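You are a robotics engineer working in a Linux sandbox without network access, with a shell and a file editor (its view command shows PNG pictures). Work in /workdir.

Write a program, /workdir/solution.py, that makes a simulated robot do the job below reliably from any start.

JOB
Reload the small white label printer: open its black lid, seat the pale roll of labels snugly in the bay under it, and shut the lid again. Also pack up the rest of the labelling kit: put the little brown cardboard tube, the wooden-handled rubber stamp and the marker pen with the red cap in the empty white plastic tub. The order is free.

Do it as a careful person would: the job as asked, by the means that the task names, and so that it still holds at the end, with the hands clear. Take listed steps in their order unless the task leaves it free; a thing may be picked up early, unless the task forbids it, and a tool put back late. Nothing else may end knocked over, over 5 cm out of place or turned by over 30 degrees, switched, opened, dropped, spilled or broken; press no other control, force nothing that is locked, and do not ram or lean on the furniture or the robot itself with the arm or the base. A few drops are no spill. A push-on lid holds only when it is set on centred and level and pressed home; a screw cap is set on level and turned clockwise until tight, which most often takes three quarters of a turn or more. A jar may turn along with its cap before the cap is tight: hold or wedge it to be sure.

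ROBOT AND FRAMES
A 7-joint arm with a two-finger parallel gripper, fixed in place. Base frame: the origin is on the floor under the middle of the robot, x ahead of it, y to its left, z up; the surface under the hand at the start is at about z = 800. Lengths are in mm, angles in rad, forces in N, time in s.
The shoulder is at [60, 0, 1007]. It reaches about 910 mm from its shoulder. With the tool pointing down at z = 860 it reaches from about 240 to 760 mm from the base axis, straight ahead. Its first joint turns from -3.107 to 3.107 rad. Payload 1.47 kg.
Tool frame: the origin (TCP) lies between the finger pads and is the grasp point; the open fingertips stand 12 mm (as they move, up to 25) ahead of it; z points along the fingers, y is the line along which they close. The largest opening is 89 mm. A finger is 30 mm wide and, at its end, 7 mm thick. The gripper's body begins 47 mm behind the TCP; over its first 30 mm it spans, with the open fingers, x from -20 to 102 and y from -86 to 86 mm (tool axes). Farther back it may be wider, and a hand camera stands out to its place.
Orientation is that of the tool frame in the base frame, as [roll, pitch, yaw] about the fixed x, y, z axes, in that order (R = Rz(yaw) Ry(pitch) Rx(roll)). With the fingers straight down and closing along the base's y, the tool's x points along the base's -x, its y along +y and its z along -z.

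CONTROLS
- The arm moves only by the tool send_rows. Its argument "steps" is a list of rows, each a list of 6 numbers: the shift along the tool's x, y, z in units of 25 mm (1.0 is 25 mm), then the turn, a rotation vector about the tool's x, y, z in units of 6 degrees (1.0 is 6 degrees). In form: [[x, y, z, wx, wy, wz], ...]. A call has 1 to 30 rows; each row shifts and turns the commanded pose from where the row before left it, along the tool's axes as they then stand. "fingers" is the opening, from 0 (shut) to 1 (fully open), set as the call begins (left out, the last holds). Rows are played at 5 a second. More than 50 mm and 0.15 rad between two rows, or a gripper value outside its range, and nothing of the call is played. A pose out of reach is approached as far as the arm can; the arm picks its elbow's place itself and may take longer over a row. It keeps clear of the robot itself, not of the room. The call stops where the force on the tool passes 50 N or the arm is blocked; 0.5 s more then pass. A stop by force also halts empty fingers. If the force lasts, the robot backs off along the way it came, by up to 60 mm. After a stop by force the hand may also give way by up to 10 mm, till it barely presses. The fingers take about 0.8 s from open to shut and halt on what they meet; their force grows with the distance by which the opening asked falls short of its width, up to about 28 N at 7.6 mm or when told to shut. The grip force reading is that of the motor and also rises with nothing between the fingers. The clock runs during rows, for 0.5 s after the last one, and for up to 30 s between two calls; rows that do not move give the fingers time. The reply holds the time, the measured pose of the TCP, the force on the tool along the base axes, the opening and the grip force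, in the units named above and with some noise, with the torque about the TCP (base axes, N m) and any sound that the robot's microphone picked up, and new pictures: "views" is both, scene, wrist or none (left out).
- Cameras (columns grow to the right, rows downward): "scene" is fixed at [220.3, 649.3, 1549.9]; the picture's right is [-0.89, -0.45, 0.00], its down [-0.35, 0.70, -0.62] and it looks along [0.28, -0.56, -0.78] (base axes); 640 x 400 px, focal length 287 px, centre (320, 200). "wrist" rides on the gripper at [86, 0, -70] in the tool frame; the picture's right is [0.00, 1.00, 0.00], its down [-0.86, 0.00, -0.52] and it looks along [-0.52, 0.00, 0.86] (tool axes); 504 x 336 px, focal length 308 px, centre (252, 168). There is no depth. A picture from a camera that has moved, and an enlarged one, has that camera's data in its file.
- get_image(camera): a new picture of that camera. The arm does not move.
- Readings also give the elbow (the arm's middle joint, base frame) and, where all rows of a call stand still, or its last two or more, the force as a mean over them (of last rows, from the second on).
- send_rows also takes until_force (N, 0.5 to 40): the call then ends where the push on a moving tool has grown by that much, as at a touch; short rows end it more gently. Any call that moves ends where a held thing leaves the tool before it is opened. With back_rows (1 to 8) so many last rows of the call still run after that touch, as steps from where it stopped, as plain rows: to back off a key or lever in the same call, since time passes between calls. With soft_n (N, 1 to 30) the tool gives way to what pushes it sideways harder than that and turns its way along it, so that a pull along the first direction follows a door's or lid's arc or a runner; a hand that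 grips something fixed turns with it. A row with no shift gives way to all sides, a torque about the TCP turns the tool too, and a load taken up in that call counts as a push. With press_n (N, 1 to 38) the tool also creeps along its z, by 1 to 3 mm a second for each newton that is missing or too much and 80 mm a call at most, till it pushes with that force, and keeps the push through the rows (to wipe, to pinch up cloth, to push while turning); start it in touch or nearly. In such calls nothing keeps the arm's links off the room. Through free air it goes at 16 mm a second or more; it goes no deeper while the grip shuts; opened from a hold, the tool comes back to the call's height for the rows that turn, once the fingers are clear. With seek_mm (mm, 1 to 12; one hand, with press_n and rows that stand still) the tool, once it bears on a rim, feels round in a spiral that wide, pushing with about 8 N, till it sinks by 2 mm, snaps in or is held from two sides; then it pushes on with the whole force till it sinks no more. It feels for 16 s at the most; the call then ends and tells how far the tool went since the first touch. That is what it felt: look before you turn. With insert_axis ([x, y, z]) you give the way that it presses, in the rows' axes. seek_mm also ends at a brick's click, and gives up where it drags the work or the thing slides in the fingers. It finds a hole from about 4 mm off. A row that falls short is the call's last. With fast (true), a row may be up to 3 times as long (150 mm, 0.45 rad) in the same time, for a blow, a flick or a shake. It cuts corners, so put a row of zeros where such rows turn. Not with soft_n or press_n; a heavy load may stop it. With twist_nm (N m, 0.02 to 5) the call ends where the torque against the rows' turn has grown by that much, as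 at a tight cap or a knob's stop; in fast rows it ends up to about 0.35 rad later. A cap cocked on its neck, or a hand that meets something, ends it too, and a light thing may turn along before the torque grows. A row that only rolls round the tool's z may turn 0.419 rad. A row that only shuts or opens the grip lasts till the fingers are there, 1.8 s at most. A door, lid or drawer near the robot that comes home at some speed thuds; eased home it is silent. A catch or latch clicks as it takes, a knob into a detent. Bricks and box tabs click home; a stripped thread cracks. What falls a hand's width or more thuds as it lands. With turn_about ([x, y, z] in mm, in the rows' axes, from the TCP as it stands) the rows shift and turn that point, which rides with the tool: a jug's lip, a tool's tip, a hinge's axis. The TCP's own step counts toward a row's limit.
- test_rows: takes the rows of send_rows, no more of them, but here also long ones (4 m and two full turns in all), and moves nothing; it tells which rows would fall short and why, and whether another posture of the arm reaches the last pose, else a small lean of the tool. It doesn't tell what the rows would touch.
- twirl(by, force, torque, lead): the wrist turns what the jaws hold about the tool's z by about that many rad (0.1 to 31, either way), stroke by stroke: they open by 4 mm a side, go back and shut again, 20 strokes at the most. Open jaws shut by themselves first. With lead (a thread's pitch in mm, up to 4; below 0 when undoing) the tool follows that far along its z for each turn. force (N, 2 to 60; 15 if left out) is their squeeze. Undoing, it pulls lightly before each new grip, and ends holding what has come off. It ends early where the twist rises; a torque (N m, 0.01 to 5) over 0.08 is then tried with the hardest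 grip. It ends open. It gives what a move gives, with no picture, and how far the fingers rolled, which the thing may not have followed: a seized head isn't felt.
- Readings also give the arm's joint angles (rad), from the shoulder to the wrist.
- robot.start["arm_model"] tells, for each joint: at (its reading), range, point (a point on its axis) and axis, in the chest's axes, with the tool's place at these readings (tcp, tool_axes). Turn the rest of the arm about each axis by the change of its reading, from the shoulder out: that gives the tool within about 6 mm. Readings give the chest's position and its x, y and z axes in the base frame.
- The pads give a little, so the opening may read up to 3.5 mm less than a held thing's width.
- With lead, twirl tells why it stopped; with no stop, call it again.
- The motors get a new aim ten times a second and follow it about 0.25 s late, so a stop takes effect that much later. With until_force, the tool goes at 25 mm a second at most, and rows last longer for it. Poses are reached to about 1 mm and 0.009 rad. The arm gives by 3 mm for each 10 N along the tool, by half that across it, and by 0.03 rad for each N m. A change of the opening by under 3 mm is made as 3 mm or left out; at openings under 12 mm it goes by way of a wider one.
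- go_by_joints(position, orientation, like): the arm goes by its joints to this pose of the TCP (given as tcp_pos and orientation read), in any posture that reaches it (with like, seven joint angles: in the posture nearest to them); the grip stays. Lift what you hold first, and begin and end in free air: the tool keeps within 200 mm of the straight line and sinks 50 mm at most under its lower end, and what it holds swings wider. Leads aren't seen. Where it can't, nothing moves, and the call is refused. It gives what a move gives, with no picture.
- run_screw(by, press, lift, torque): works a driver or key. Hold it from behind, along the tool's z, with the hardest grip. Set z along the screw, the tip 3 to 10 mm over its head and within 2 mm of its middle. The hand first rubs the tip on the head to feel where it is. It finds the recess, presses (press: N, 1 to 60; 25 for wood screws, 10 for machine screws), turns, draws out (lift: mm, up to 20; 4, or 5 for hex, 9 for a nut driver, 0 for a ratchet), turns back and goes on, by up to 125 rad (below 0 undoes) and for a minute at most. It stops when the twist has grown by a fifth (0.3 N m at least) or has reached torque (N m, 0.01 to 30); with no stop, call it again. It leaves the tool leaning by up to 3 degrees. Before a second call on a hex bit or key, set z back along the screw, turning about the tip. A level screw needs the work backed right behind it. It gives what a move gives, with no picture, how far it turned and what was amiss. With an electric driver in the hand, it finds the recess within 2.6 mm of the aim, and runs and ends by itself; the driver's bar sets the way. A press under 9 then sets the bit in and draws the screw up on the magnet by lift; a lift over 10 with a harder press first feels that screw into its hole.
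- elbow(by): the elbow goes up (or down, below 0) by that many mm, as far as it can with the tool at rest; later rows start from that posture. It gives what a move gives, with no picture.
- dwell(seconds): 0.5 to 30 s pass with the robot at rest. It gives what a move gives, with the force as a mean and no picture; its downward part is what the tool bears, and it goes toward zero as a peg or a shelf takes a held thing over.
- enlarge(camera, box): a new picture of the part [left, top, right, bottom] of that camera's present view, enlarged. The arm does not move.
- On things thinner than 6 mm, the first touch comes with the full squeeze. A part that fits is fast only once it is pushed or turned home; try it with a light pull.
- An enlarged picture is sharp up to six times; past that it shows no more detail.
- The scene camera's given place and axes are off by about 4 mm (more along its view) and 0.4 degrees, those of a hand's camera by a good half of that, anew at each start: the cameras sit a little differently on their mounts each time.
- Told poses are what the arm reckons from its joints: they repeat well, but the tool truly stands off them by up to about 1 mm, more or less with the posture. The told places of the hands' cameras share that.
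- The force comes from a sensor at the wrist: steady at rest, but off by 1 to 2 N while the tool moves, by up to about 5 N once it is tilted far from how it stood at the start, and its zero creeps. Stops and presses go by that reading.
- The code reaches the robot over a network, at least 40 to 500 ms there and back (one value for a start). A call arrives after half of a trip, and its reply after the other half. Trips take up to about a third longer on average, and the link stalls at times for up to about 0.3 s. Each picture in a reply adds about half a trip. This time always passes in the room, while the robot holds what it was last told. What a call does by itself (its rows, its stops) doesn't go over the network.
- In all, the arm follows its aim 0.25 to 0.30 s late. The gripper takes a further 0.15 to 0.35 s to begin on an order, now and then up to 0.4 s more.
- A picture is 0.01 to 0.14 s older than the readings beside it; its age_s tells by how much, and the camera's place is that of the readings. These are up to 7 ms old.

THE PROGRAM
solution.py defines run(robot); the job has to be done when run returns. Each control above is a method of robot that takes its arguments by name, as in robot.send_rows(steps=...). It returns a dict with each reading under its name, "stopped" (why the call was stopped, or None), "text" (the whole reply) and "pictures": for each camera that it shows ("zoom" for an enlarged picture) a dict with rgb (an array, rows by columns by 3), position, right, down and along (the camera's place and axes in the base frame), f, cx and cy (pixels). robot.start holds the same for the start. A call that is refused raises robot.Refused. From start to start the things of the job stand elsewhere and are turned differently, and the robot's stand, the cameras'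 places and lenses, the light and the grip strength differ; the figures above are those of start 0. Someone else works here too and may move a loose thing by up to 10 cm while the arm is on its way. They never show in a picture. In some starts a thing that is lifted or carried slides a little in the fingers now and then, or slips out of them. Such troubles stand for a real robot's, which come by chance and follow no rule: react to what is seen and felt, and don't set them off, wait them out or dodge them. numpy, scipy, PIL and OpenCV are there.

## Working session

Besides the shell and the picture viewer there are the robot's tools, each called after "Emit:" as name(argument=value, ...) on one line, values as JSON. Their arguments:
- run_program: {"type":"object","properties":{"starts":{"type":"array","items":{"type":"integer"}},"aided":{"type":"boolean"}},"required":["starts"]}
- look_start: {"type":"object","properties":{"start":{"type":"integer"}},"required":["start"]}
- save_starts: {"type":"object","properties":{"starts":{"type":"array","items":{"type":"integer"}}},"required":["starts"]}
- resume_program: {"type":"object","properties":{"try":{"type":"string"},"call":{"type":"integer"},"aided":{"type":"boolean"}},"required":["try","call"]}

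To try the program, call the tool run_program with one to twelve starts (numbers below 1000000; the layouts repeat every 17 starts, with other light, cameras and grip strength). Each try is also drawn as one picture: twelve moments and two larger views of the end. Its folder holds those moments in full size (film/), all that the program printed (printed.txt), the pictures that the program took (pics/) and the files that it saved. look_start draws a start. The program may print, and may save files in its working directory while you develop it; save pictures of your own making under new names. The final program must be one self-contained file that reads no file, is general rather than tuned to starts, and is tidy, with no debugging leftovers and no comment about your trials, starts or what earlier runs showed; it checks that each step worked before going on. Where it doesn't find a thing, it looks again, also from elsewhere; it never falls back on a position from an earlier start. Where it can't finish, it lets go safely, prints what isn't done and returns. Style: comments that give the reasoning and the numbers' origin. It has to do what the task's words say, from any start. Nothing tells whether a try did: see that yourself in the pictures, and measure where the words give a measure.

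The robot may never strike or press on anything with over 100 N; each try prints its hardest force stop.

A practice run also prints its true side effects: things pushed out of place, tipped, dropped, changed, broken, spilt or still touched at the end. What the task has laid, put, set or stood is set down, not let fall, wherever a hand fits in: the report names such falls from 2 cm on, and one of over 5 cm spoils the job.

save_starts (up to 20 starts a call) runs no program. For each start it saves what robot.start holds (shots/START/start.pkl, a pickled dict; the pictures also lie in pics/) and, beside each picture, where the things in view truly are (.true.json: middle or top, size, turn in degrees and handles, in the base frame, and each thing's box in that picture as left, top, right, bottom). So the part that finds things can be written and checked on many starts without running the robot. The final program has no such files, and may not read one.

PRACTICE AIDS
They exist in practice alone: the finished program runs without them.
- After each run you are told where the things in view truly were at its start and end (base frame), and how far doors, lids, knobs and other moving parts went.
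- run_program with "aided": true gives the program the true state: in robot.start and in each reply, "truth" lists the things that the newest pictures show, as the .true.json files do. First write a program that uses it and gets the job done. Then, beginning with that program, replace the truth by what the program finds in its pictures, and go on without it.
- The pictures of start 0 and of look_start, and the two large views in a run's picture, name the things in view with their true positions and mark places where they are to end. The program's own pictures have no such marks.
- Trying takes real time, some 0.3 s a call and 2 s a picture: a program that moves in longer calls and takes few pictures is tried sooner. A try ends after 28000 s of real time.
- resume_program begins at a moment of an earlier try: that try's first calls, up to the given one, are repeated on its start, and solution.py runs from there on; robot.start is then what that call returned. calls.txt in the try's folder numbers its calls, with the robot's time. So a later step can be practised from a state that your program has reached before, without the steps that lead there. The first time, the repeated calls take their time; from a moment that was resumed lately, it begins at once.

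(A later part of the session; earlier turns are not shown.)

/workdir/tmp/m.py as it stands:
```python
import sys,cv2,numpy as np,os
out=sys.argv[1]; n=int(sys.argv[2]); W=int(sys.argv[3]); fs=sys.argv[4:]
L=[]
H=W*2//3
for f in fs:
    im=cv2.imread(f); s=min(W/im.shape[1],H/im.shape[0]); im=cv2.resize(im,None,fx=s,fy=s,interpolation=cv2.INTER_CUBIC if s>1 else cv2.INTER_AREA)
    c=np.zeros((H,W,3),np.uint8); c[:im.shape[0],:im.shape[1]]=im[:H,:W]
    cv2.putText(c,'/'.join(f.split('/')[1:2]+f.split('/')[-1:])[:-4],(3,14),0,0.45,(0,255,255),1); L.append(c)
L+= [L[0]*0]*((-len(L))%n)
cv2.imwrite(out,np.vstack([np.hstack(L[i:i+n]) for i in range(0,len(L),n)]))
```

Emit:
run_program(starts=[17,18,19,20,21,22,23,24,25], aided=true)

```text
start 17: the program ran to its end; ended at 14 s after 5 calls; force stops 0; side effects: none; picture: runs/010_start17/film.png
truly, at the start (base frame, mm): label roll lid middle [436.0, -33.0, 876.0], turned to -0.0 degrees (shut 0.0, open 105.0); label roll middle [321.0, 138.0, 824.0], turned -111.0 degrees; spent roll core middle [541.0, -10.0, 806.0], turned 85.0 degrees; empty white tub middle [691.0, -128.0, 830.0], turned 86.0 degrees; rubber stamp middle [528.0, 367.0, 839.0], turned 121.0 degrees; marker pen middle [422.0, 123.0, 809.0], turned 88.0 degrees; label printer middle [386.0, -29.0, 836.0], turned -94.0 degrees
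truly, at the end (base frame, mm): label roll middle [321.0, 138.0, 824.0], turned -111.0 degrees; spent roll core middle [541.0, -10.0, 806.0], turned 85.0 degrees; rubber stamp middle [528.0, 367.0, 839.0], turned 121.0 degrees; marker pen middle [422.0, 123.0, 809.0], turned 88.0 degrees; avocado middle [713.0, 391.0, 859.0], turned 66.0 degrees; avocado middle [671.0, 353.0, 835.0], turned -11.0 degrees; lime middle [704.0, 200.0, 853.0], turned -53.0 degrees; avocado middle [677.0, 432.0, 833.0], turned 10.0 degrees; lime middle [675.0, 234.0, 831.0], turned 97.0 degrees; avocado tub middle [714.0, 390.0, 835.0], turned 86.0 degrees; avocado middle [753.0, 354.0, 831.0], turned -133.0 degrees; lime middle [730.0, 238.0, 831.0], turned 160.0 degrees; lime middle [708.0, 151.0, 856.0], turned -173.0 degrees; lime middle [667.0, 182.0, 828.0], turned -146.0 degrees; avocado middle [753.0, 437.0, 832.0], turned -97.0 degrees; lime tub middle [700.0, 180.0, 835.0], turned 89.0 degrees
truly, parts that move: label roll lid turns from 0 (shut) to 105 (open) degrees: -0 at the start, -0 to -0 on the way, -0 at the end; water mister trigger turns from 0 (shut) to 20 (open) degrees: -0 at the start, -0 to -0 on the way, -0 at the end
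go [ 362.6  400.  1155.6] err [-0.1 -0.4  0. ] 0.002 F [0.0, 0.1, 0.1] w 88.7 0.1 t 6.3 None [ 0.4 -0.2  0.7  1.8 -0.4  1.2  1.1]
go [ 362.6   30.  1155.6] err [-0.7 -0.8 -0.9] -0.001 F [0.1, 0.3, 0.2] w 88.7 0.1 t 9.0 None [ 0.4 -1.  -0.1  2.4 -0.3  1.2  0.4]
go [ 642.6  -20.  1155.6] err [ 1.  -0.1 -0.9] -0.002 F [0.3, 0.4, -0.4] w 88.7 0.1 t 11.3 None [ 0.5 -0.  -0.5  1.8 -0.   0.9 -0. ]
go [ 612.6  330.  1155.6] err [0.3 0.3 0.4] -0.004 F [0.7, -0.3, 0.4] w 88.7 0.1 t 13.7 None [ 0.8  0.3 -0.2  1.4 -0.3  1.1  0.7]
ok

start 18: the program ran to its end; ended at 15 s after 5 calls; force stops 0; side effects: none; picture: runs/010_start18/film.png
truly, at the start (base frame, mm): label roll lid middle [457.0, 78.0, 876.0], turned to -0.0 degrees (shut 0.0, open 105.0); label roll middle [427.0, 195.0, 824.0], turned 135.0 degrees; spent roll core middle [541.0, 311.0, 806.0], turned -110.0 degrees; empty white tub middle [593.0, 44.0, 830.0], turned 101.0 degrees; rubber stamp middle [410.0, 449.0, 839.0], turned 165.0 degrees; marker pen middle [464.0, 557.0, 809.0], turned 11.0 degrees; label printer middle [408.0, 77.0, 836.0], turned -89.0 degrees; lime middle [684.0, 253.0, 829.0], turned 174.0 degrees; lime middle [714.0, 283.0, 856.0], turned -168.0 degrees; lime middle [671.0, 310.0, 828.0], turned -141.0 degrees; lime middle [706.0, 331.0, 853.0], turned -49.0 degrees; dark cucumber middle [693.0, 167.0, 817.0], turned 155.0 degrees; lime middle [674.0, 363.0, 831.0], turned 102.0 degrees; lime tub middle [704.0, 311.0, 835.0], turned 94.0 degrees; lime middle [734.0, 257.0, 823.0], turned 147.0 degrees; lime middle [733.0, 310.0, 824.0], turned 98.0 degrees
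truly, at the end (base frame, mm): label roll lid middle [457.0, 78.0, 876.0], turned to -0.0 degrees (shut 0.0, open 105.0); label roll middle [427.0, 195.0, 824.0], turned 135.0 degrees; spent roll core middle [541.0, 311.0, 806.0], turned -110.0 degrees; empty white tub middle [593.0, 44.0, 830.0], turned 101.0 degrees; rubber stamp middle [410.0, 449.0, 839.0], turned 165.0 degrees; marker pen middle [464.0, 557.0, 809.0], turned 11.0 degrees; lime middle [706.0, 331.0, 853.0], turned -49.0 degrees; lime middle [714.0, 283.0, 856.0], turned -168.0 degrees; lime middle [674.0, 363.0, 831.0], turned 102.0 degrees; lime middle [671.0, 310.0, 828.0], turned -141.0 degrees; lime middle [684.0, 253.0, 829.0], turned 174.0 degrees; lime tub middle [704.0, 311.0, 835.0], turned 94.0 degrees; lime middle [729.0, 371.0, 831.0], turned 164.0 degrees; lime middle [733.0, 310.0, 824.0], turned 98.0 degrees; avocado middle [661.0, 481.0, 835.0], turned -6.0 degrees; lime middle [734.0, 257.0, 823.0], turned 147.0 degrees
truly, parts that move: label roll lid turns from 0 (shut) to 105 (open) degrees: -0 at the start, -0 to -0 on the way, -0 at the end
go [ 362.6  400.  1155.6] err [-0.  -0.4 -1. ] 0.0 F [-0.8, 0.2, 0.4] w 88.9 0.1 t 6.2 None [ 0.4 -0.2  0.6  1.8 -0.4  1.2  1.2]
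go [ 362.6   30.  1155.6] err [0.3 0.6 2.2] -0.004 F [-0.3, 0.2, 1.0] w 88.9 0.0 t 9.4 None [ 0.4 -1.  -0.1  2.4 -0.3  1.2  0.4]
go [ 642.6  -20.  1155.6] err [1.  0.7 0.2] 0.004 F [0.2, -0.2, 1.6] w 88.9 0.1 t 11.5 None [ 0.6 -0.  -0.6  1.8 -0.   0.9 -0. ]
go [ 612.6  330.  1155.6] err [-0.7 -0.5 -0.6] -0.0 F [-0.1, 0.4, 0.8] w 88.9 0.0 t 14.8 None [ 0.9  0.2 -0.3  1.4 -0.3  1.1  0.7]
ok

start 19: the program ran to its end; ended at 14 s after 5 calls; force stops 0; side effects: none; picture: runs/010_start19/film.png
truly, at the start (base frame, mm): label roll lid middle [475.0, -25.0, 876.0], turned to -0.0 degrees (shut 0.0, open 105.0); label roll middle [591.0, 136.0, 824.0], turned -57.0 degrees; spent roll core middle [768.0, 27.0, 806.0], turned 24.0 degrees; empty white tub middle [725.0, -133.0, 830.0], turned 83.0 degrees; rubber stamp middle [496.0, 180.0, 839.0], turned -5.0 degrees; marker pen middle [519.0, 249.0, 809.0], turned -1.0 degrees; label printer middle [426.0, -20.0, 836.0], turned -97.0 degrees
truly, at the end (base frame, mm): label roll lid middle [475.0, -25.0, 876.0], turned to -0.0 degrees (shut 0.0, open 105.0); label roll middle [591.0, 136.0, 824.0], turned -57.0 degrees; label roll bay top [478.0, -26.0, 814.0], turned -97.0 degrees; spent roll core middle [768.0, 27.0, 806.0], turned 24.0 degrees; empty white tub middle [725.0, -133.0, 830.0], turned 83.0 degrees; rubber stamp middle [496.0, 180.0, 839.0], turned -5.0 degrees; marker pen middle [519.0, 249.0, 809.0], turned -1.0 degrees; avocado middle [729.0, 349.0, 835.0], turned -14.0 degrees; avocado middle [773.0, 385.0, 859.0], turned 63.0 degrees; water mister trigger middle [493.0, 616.0, 980.0], turned to -0.0 degrees (shut 0.0, open 20.0); lime middle [727.0, 230.0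, 831.0], turned 94.0 degrees; avocado middle [738.0, 427.0, 833.0], turned 7.0 degrees; lime middle [754.0, 194.0, 853.0], turned -56.0 degrees; avocado tub middle [773.0, 383.0, 835.0], turned 83.0 degrees; lime middle [716.0, 178.0, 828.0], turned -148.0 degrees; lime middle [782.0, 231.0, 831.0], turned 157.0 degrees
truly, parts that move: label roll lid turns from 0 (shut) to 105 (open) degrees: -0 at the start, -0 to -0 on the way, -0 at the end; water mister trigger turns from 0 (shut) to 20 (open) degrees: -0 at the start, -0 to -0 on the way, -0 at the end
go [ 362.6  400.  1155.6] err [-0.1  0.2  0.7] -0.003 F [-0.7, -0.3, -0.8] w 88.8 0.1 t 6.2 None [ 0.4 -0.2  0.7  1.8 -0.4  1.2  1.1]
go [ 362.6   30.  1155.6] err [ 0.7 -0.4 -1.1] 0.002 F [-0.2, -0.2, -0.6] w 88.8 0.1 t 8.8 None [ 0.4 -1.  -0.1  2.4 -0.3  1.2  0.4]
go [ 642.6  -20.  1155.6] err [0.9 0.1 0.6] 0.0 F [0.0, -0.3, -0.6] w 88.8 0.1 t 11.1 None [ 0.5 -0.  -0.5  1.8 -0.   0.9 -0. ]
go [ 612.6  330.  1155.6] err [ 0.2 -1.3  1.1] -0.004 F [-0.1, -0.6, -0.7] w 88.8 0.0 t 14.2 None [ 0.9  0.2 -0.3  1.4 -0.3  1.1  0.7]
ok

start 20: the program ran to its end; ended at 15 s after 5 calls; force stops 0; side effects: none; picture: runs/010_start20/film.png
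truly, at the start (base frame, mm): label roll lid middle [471.0, -12.0, 876.0], turned to -0.0 degrees (shut 0.0, open 105.0); label roll middle [591.0, 214.0, 824.0], turned 123.0 degrees; spent roll core middle [483.0, 122.0, 806.0], turned -85.0 degrees; empty white tub middle [634.0, -68.0, 830.0], turned -16.0 degrees; rubber stamp middle [389.0, 329.0, 839.0], turned -112.0 degrees; marker pen middle [580.0, 337.0, 809.0], turned 17.0 degrees; label printer middle [422.0, -7.0, 836.0], turned -96.0 degrees; avocado middle [624.0, -262.0, 977.0], turned 74.0 degrees; avocado middle [583.0, -257.0, 942.0], turned -144.0 degrees; lime middle [717.0, 133.0, 829.0], turned 167.0 degrees; avocado middle [675.0, -227.0, 955.0], turned 85.0 degrees; lime middle [751.0, 159.0, 856.0], turned -175.0 degrees; lime middle [712.0, 192.0, 828.0], turned -148.0 degrees; avocado middle [636.0, -242.0, 921.0], turned 106.0 degrees
truly, at the end (base frame, mm): label roll lid middle [471.0, -12.0, 876.0], turned to -0.0 degrees (shut 0.0, open 105.0); label roll middle [591.0, 214.0, 824.0], turned 123.0 degrees; label roll bay top [474.0, -12.0, 814.0], turned -96.0 degrees; spent roll core middle [483.0, 122.0, 806.0], turned -85.0 degrees; empty white tub middle [634.0, -68.0, 830.0], turned -16.0 degrees; rubber stamp middle [389.0, 329.0, 839.0], turned -112.0 degrees; marker pen middle [580.0, 337.0, 809.0], turned 17.0 degrees; avocado middle [724.0, 363.0, 835.0], turned -14.0 degrees; avocado middle [767.0, 399.0, 859.0], turned 64.0 degrees; lime middle [722.0, 244.0, 831.0], turned 95.0 degrees; lime middle [749.0, 208.0, 853.0], turned -56.0 degrees; avocado middle [733.0, 441.0, 833.0], turned 7.0 degrees; lime middle [712.0, 192.0, 828.0], turned -148.0 degrees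; lime middle [751.0, 159.0, 856.0], turned -175.0 degrees; avocado tub middle [768.0, 397.0, 835.0], turned 84.0 degrees; lime middle [777.0, 245.0, 831.0], turned 157.0 degrees
truly, parts that move: label roll lid turns from 0 (shut) to 105 (open) degrees: -0 at the start, -0 to -0 on the way, -0 at the end; water mister trigger turns from 0 (shut) to 20 (open) degrees: -0 at the start, -0 to -0 on the way, -0 at the end
go [ 362.6  400.  1155.6] err [0.6 0.4 0.2] -0.009 F [-0.3, -0.9, 0.7] w 88.8 0.1 t 6.2 None [ 1.4 -0.1 -0.2  1.8 -0.5  1.3  1.3]
go [ 362.6   30.  1155.6] err [ 2.3 -0.7  0.2] 0.008 F [0.2, -0.5, 0.6] w 88.8 0.1 t 9.1 None [ 1.2 -1.2 -0.4  2.4 -0.8  1.5  0.8]
go [ 642.6  -20.  1155.6] err [ 0.1 -0.8  0.5] 0.003 F [0.1, 0.4, 0.0] w 88.8 0.2 t 11.3 None [ 1.8 -0.7 -1.3  1.7 -1.   1.2  0.5]
go [ 612.6  330.  1155.6] err [ 1.6 -0.3  0.6] -0.004 F [0.0, -0.2, 0.7] w 88.8 0.0 t 14.6 None [ 2.9 -0.6 -1.8  1.3 -1.   1.4  1. ]
ok

start 21: the program ran to its end; ended at 15 s after 5 calls; force stops 0; side effects: none; picture: runs/010_start21/film.png
truly, at the start (base frame, mm): label roll lid middle [525.0, 95.0, 876.0], turned to -0.0 degrees (shut 0.0, open 105.0); label roll middle [485.0, 183.0, 824.0], turned 170.0 degrees; spent roll core middle [622.0, 171.0, 806.0], turned 38.0 degrees; empty white tub middle [787.0, 21.0, 830.0], turned 91.0 degrees; rubber stamp middle [400.0, 191.0, 839.0], turned -178.0 degrees; marker pen middle [434.0, 347.0, 809.0], turned 22.0 degrees; label printer middle [476.0, 95.0, 836.0], turned -89.0 degrees
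truly, at the end (base frame, mm): label roll lid middle [525.0, 95.0, 876.0], turned to -0.0 degrees (shut 0.0, open 105.0); label roll middle [485.0, 183.0, 824.0], turned 170.0 degrees; spent roll core middle [622.0, 171.0, 806.0], turned 38.0 degrees; empty white tub middle [787.0, 21.0, 830.0], turned 91.0 degrees; rubber stamp middle [400.0, 191.0, 839.0], turned -178.0 degrees; marker pen middle [434.0, 347.0, 809.0], turned 22.0 degrees; lime middle [774.0, 349.0, 853.0], turned -49.0 degrees; lime middle [781.0, 300.0, 856.0], turned -168.0 degrees; lime middle [738.0, 328.0, 828.0], turned -141.0 degrees; lime middle [742.0, 381.0, 831.0], turned 102.0 degrees; lime middle [751.0, 271.0, 829.0], turned 174.0 degrees; lime tub middle [771.0, 329.0, 835.0], turned 94.0 degrees; lime middle [796.0, 389.0, 831.0], turned 165.0 degrees; avocado middle [729.0, 499.0, 835.0], turned -6.0 degrees; lime middle [801.0, 328.0, 824.0], turned 98.0 degrees; lime middle [801.0, 275.0, 823.0], turned 147.0 degrees
truly, parts that move: label roll lid turns from 0 (shut) to 105 (open) degrees: -0 at the start, -0 to -0 on the way, -0 at the end
go [ 362.6  400.  1155.6] err [-0.  -0.3  0.7] -0.002 F [0.1, 0.5, -0.3] w 88.7 0.0 t 6.0 None [ 0.7 -0.1  0.4  1.8 -0.4  1.3  1.2]
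go [ 362.6   30.  1155.6] err [0.8 0.6 0. ] 0.002 F [0.1, 0.2, -0.2] w 88.7 0.0 t 9.3 None [ 0.6 -1.  -0.2  2.4 -0.4  1.3  0.5]
go [ 642.6  -20.  1155.6] err [ 0.6 -0.5  0.5] 0.002 F [0.0, 0.2, -0.5] w 88.7 0.0 t 11.6 None [ 0.8 -0.1 -0.8  1.8 -0.   0.9 -0. ]
go [ 612.6  330.  1155.6] err [ 0.3 -1.  -0.2] -0.0 F [0.1, 0.1, -0.5] w 88.7 0.1 t 14.6 None [ 1.1  0.3 -0.6  1.4 -0.2  1.   0.6]
ok

start 22: the program ran to its end; ended at 14 s after 5 calls; force stops 0; side effects: none; picture: runs/010_start22/film.png
truly, at the start (base frame, mm): label roll lid middle [518.0, 114.0, 876.0], turned to -0.0 degrees (shut 0.0, open 105.0); label roll middle [480.0, 288.0, 824.0], turned 101.0 degrees; spent roll core middle [607.0, 205.0, 806.0], turned 53.0 degrees; empty white tub middle [681.0, 86.0, 830.0], turned 1.0 degrees; rubber stamp middle [437.0, 476.0, 839.0], turned -33.0 degrees; marker pen middle [354.0, 539.0, 809.0], turned -66.0 degrees; label printer middle [469.0, 109.0, 836.0], turned -84.0 degrees; avocado middle [652.0, -154.0, 953.0], turned 127.0 degrees; avocado middle [679.0, -102.0, 942.0], turned -132.0 degrees; lettuce middle [513.0, -262.0, 920.0], turned 96.0 degrees; avocado middle [720.0, -98.0, 977.0], turned 86.0 degrees; avocado middle [713.0, -162.0, 955.0], turned 107.0 degrees; avocado middle [728.0, -76.0, 921.0], turned 118.0 degrees; avocado middle [680.0, -156.0, 905.0], turned -73.0 degrees; avocado middle [762.0, -54.0, 955.0], turned 97.0 degrees; avocado middle [759.0, -105.0, 958.0], turned 87.0 degrees
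truly, at the end (base frame, mm): label roll lid middle [518.0, 114.0, 876.0], turned to -0.0 degrees (shut 0.0, open 105.0); label roll middle [480.0, 288.0, 824.0], turned 101.0 degrees; spent roll core middle [607.0, 205.0, 806.0], turned 53.0 degrees; empty white tub middle [681.0, 86.0, 830.0], turned 1.0 degrees; rubber stamp middle [437.0, 476.0, 839.0], turned -33.0 degrees; marker pen middle [354.0, 539.0, 809.0], turned -66.0 degrees; lime middle [756.0, 339.0, 856.0], turned -164.0 degrees; lime middle [745.0, 387.0, 853.0], turned -44.0 degrees; lime middle [711.0, 364.0, 828.0], turned -136.0 degrees; lime middle [729.0, 307.0, 829.0], turned 179.0 degrees; lime middle [710.0, 417.0, 831.0], turned 107.0 degrees; lime tub middle [744.0, 367.0, 835.0], turned 99.0 degrees; lime middle [773.0, 368.0, 824.0], turned 103.0 degrees; lime middle [779.0, 316.0, 823.0], turned 152.0 degrees; lime middle [764.0, 429.0, 831.0], turned 169.0 degrees; avocado middle [688.0, 533.0, 835.0], turned -2.0 degrees
truly, parts that move: label roll lid turns from 0 (shut) to 105 (open) degrees: -0 at the start, -0 to -0 on the way, -0 at the end; water mister trigger turns from 0 (shut) to 20 (open) degrees: -0 at the start, -0 to -0 on the way, -0 at the end
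go [ 362.6  400.  1155.6] err [ 0.7  0.6 -0.1] -0.007 F [0.6, 0.0, -0.3] w 88.7 0.1 t 6.2 None [ 1.  -0.1  0.1  1.8 -0.5  1.3  1.2]
go [ 362.6   30.  1155.6] err [ 1.5 -1.3  0.6] 0.004 F [0.3, 0.4, 0.1] w 88.7 0.0 t 8.8 None [ 0.9 -1.1 -0.3  2.4 -0.6  1.4  0.6]
go [ 642.6  -20.  1155.6] err [-0.  -0.8 -0.2] 0.001 F [0.6, -0.4, -0.1] w 88.7 0.1 t 11.0 None [ 1.5 -0.3 -1.4  1.7 -0.4  1.   0.2]
go [ 612.6  330.  1155.6] err [ 1.3  0.8 -0.5] 0.001 F [0.3, 0.2, -0.2] w 88.7 0.0 t 14.1 None [ 1.5  0.4 -1.1  1.4  0.1  1.1  0.5]
ok

start 23: the program ran to its end; ended at 14 s after 5 calls; force stops 0; side effects: none; picture: runs/010_start23/film.png
truly, at the start (base frame, mm): label roll lid middle [458.0, 125.0, 876.0], turned to -0.0 degrees (shut 0.0, open 105.0); label roll middle [330.0, 291.0, 824.0], turned -62.0 degrees; spent roll core middle [519.0, 289.0, 806.0], turned -108.0 degrees; empty white tub middle [727.0, 78.0, 830.0], turned 97.0 degrees; rubber stamp middle [271.0, 420.0, 839.0], turned 163.0 degrees; marker pen middle [488.0, 364.0, 809.0], turned 16.0 degrees; label printer middle [410.0, 119.0, 836.0], turned -83.0 degrees
truly, at the end (base frame, mm): label roll lid middle [458.0, 125.0, 876.0], turned to -0.0 degrees (shut 0.0, open 105.0); label roll middle [330.0, 291.0, 824.0], turned -62.0 degrees; spent roll core middle [519.0, 289.0, 806.0], turned -108.0 degrees; empty white tub middle [727.0, 78.0, 830.0], turned 97.0 degrees; rubber stamp middle [271.0, 420.0, 839.0], turned 163.0 degrees; marker pen middle [488.0, 364.0, 809.0], turned 16.0 degrees; lime middle [692.0, 355.0, 856.0], turned -162.0 degrees; lime middle [680.0, 403.0, 853.0], turned -43.0 degrees; lime middle [665.0, 323.0, 829.0], turned 180.0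 degrees; lime middle [646.0, 379.0, 828.0], turned -135.0 degrees; lime middle [644.0, 431.0, 831.0], turned 108.0 degrees; lime tub middle [679.0, 383.0, 835.0], turned 100.0 degrees; lime middle [715.0, 332.0, 823.0], turned 153.0 degrees; lime middle [708.0, 385.0, 824.0], turned 104.0 degrees; lime middle [697.0, 445.0, 831.0], turned 171.0 degrees; avocado middle [619.0, 547.0, 835.0], turned 0.0 degrees
truly, parts that move: label roll lid turns from 0 (shut) to 105 (open) degrees: -0 at the start, -0 to -0 on the way, -0 at the end
go [ 362.6  400.  1155.6] err [0.3 0.  0.6] 0.002 F [0.4, 0.2, 0.1] w 88.8 0.1 t 6.1 None [ 0.5 -0.2  0.5  1.8 -0.4  1.2  1.2]
go [ 362.6   30.  1155.6] err [-1.7 -0.2 -0.9] -0.001 F [0.1, 0.1, 0.1] w 88.8 0.0 t 8.8 None [ 0.5 -1.  -0.2  2.4 -0.4  1.2  0.4]
go [ 642.6  -20.  1155.6] err [ 0.8 -0.1  1.1] -0.004 F [0.1, 0.3, -0.1] w 88.8 0.0 t 11.1 None [ 0.7 -0.1 -0.7  1.8 -0.   0.9 -0. ]
go [ 612.6  330.  1155.6] err [-0.9  0.5  1.1] 0.002 F [0.0, 0.2, 0.0] w 88.8 0.0 t 13.7 None [ 1.   0.3 -0.4  1.4 -0.2  1.1  0.7]
ok

start 24: the program ran to its end; ended at 16 s after 5 calls; force stops 0; side effects: none; picture: runs/010_start24/film.png
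truly, at the start (base frame, mm): label roll lid middle [526.0, 75.0, 876.0], turned to -0.0 degrees (shut 0.0, open 105.0); label roll middle [521.0, 269.0, 824.0], turned -162.0 degrees; spent roll core middle [627.0, 370.0, 806.0], turned -127.0 degrees; empty white tub middle [700.0, 83.0, 830.0], turned -90.0 degrees; rubber stamp middle [516.0, 541.0, 839.0], turned -146.0 degrees; marker pen middle [408.0, 364.0, 809.0], turned 164.0 degrees; label printer middle [477.0, 72.0, 836.0], turned -86.0 degrees; lettuce middle [508.0, -300.0, 920.0], turned 94.0 degrees; avocado middle [651.0, -197.0, 953.0], turned 125.0 degrees; avocado middle [680.0, -146.0, 942.0], turned -134.0 degrees; avocado middle [720.0, -144.0, 977.0], turned 84.0 degrees; avocado middle [712.0, -208.0, 955.0], turned 105.0 degrees; avocado middle [679.0, -200.0, 905.0], turned -75.0 degrees; dark cucumber middle [624.0, 32.0, 818.0], turned -88.0 degrees; avocado middle [729.0, -122.0, 921.0], turned 116.0 degrees; avocado middle [765.0, -101.0, 955.0], turned 95.0 degrees
truly, at the end (base frame, mm): label roll lid middle [526.0, 75.0, 876.0], turned to -0.0 degrees (shut 0.0, open 105.0); label roll middle [521.0, 269.0, 824.0], turned -162.0 degrees; spent roll core middle [627.0, 370.0, 806.0], turned -127.0 degrees; empty white tub middle [700.0, 83.0, 830.0], turned -90.0 degrees; rubber stamp middle [516.0, 541.0, 839.0], turned -146.0 degrees; marker pen middle [408.0, 364.0, 809.0], turned 164.0 degrees; lime middle [763.0, 341.0, 853.0], turned -46.0 degrees; lime middle [773.0, 292.0, 856.0], turned -166.0 degrees; lime middle [729.0, 371.0, 831.0], turned 105.0 degrees; lime middle [728.0, 318.0, 828.0], turned -138.0 degrees; lime middle [744.0, 261.0, 829.0], turned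 177.0 degrees; lime tub middle [761.0, 320.0, 835.0], turned 97.0 degrees; avocado middle [711.0, 488.0, 835.0], turned -4.0 degrees; lime middle [783.0, 382.0, 831.0], turned 167.0 degrees; lime middle [791.0, 320.0, 824.0], turned 101.0 degrees; avocado middle [747.0, 531.0, 859.0], turned 74.0 degrees
truly, parts that move: label roll lid turns from 0 (shut) to 105 (open) degrees: -0 at the start, -0 to -0 on the way, -0 at the end; water mister trigger turns from 0 (shut) to 20 (open) degrees: -0 at the start, -0 to -0 on the way, -0 at the end
go [ 362.6  400.  1155.6] err [ 0.6 -0.6  0.4] 0.0 F [0.1, -0.3, -0.2] w 88.7 0.0 t 7.0 None [ 0.  -0.3  1.   1.8 -0.3  1.2  1.1]
go [ 362.6   30.  1155.6] err [-1.2  0.6 -0.3] -0.002 F [0.1, 0.0, -0.3] w 88.7 0.1 t 9.6 None [ 0.2 -1.  -0.   2.5 -0.1  1.2  0.2]
go [ 642.6  -20.  1155.6] err [-0.4  0.2  0.4] 0.002 F [0.2, -0.2, -0.2] w 88.7 0.2 t 12.4 None [ 0.2 -0.  -0.3  1.8  0.   0.9 -0. ]
go [ 612.6  330.  1155.6] err [ 1.6 -0.8 -0.9] -0.004 F [0.1, -0.3, 0.0] w 88.7 0.1 t 15.7 None [ 0.6  0.2  0.1  1.4 -0.4  1.1  0.8]
ok

start 25: the program ran to its end; ended at 15 s after 5 calls; force stops 0; side effects: none; picture: runs/010_start25/film.png
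truly, at the start (base frame, mm): label roll lid middle [448.0, 102.0, 876.0], turned to -0.0 degrees (shut 0.0, open 105.0); label roll middle [392.0, 434.0, 824.0], turned -85.0 degrees; spent roll core middle [458.0, 182.0, 806.0], turned 16.0 degrees; empty white tub middle [635.0, 128.0, 830.0], turned -105.0 degrees; rubber stamp middle [280.0, 195.0, 839.0], turned -104.0 degrees; marker pen middle [413.0, 364.0, 809.0], turned 171.0 degrees; label printer middle [399.0, 97.0, 836.0], turned -84.0 degrees
truly, at the end (base frame, mm): label roll lid middle [448.0, 102.0, 876.0], turned to -0.0 degrees (shut 0.0, open 105.0); label roll middle [392.0, 434.0, 824.0], turned -85.0 degrees; spent roll core middle [458.0, 182.0, 806.0], turned 16.0 degrees; empty white tub middle [635.0, 128.0, 830.0], turned -105.0 degrees; rubber stamp middle [280.0, 195.0, 839.0], turned -104.0 degrees; marker pen middle [413.0, 364.0, 809.0], turned 171.0 degrees; lime middle [685.0, 329.0, 856.0], turned -163.0 degrees; lime middle [674.0, 377.0, 853.0], turned -44.0 degrees; lime middle [640.0, 353.0, 828.0], turned -136.0 degrees; lime middle [658.0, 296.0, 829.0], turned 179.0 degrees; lime middle [639.0, 406.0, 831.0], turned 107.0 degrees; lime tub middle [673.0, 356.0, 835.0], turned 99.0 degrees; lime middle [702.0, 358.0, 824.0], turned 103.0 degrees; lime middle [708.0, 305.0, 823.0], turned 152.0 degrees; lime middle [692.0, 419.0, 831.0], turned 170.0 degrees; avocado middle [616.0, 522.0, 835.0], turned -1.0 degrees
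truly, parts that move: label roll lid turns from 0 (shut) to 105 (open) degrees: -0 at the start, -0 to -0 on the way, -0 at the end
go [ 362.6  400.  1155.6] err [ 0.5  0.  -0.2] -0.003 F [0.0, -0.1, 0.1] w 88.8 0.0 t 6.2 None [ 0.8 -0.1  0.3  1.8 -0.5  1.3  1.2]
go [ 362.6   30.  1155.6] err [ 1.  -0.1  0. ] 0.005 F [0.1, 0.0, 0.0] w 88.8 0.0 t 8.9 None [ 0.8 -1.1 -0.3  2.4 -0.5  1.3  0.6]
go [ 642.6  -20.  1155.6] err [-0.4 -0.5  1.3] 0.0 F [0.5, 0.7, -0.3] w 88.8 0.1 t 11.3 None [ 1.2 -0.1 -1.2  1.8 -0.2  0.9  0.1]
go [ 612.6  330.  1155.6] err [ 1.1 -1.3  0.7] -0.001 F [0.1, 0.0, 0.1] w 88.8 0.1 t 14.5 None [ 1.3  0.3 -0.9  1.4 -0.   1.   0.6]
ok
```

```bash
cd /workdir; python3 tmp/m.py tmp/a.png 4 490 $(for s in 17 19 21 22; do ls runs/010_start$s/pics/*wrist.png | tail -4; done)
```

```text
(no output)
```

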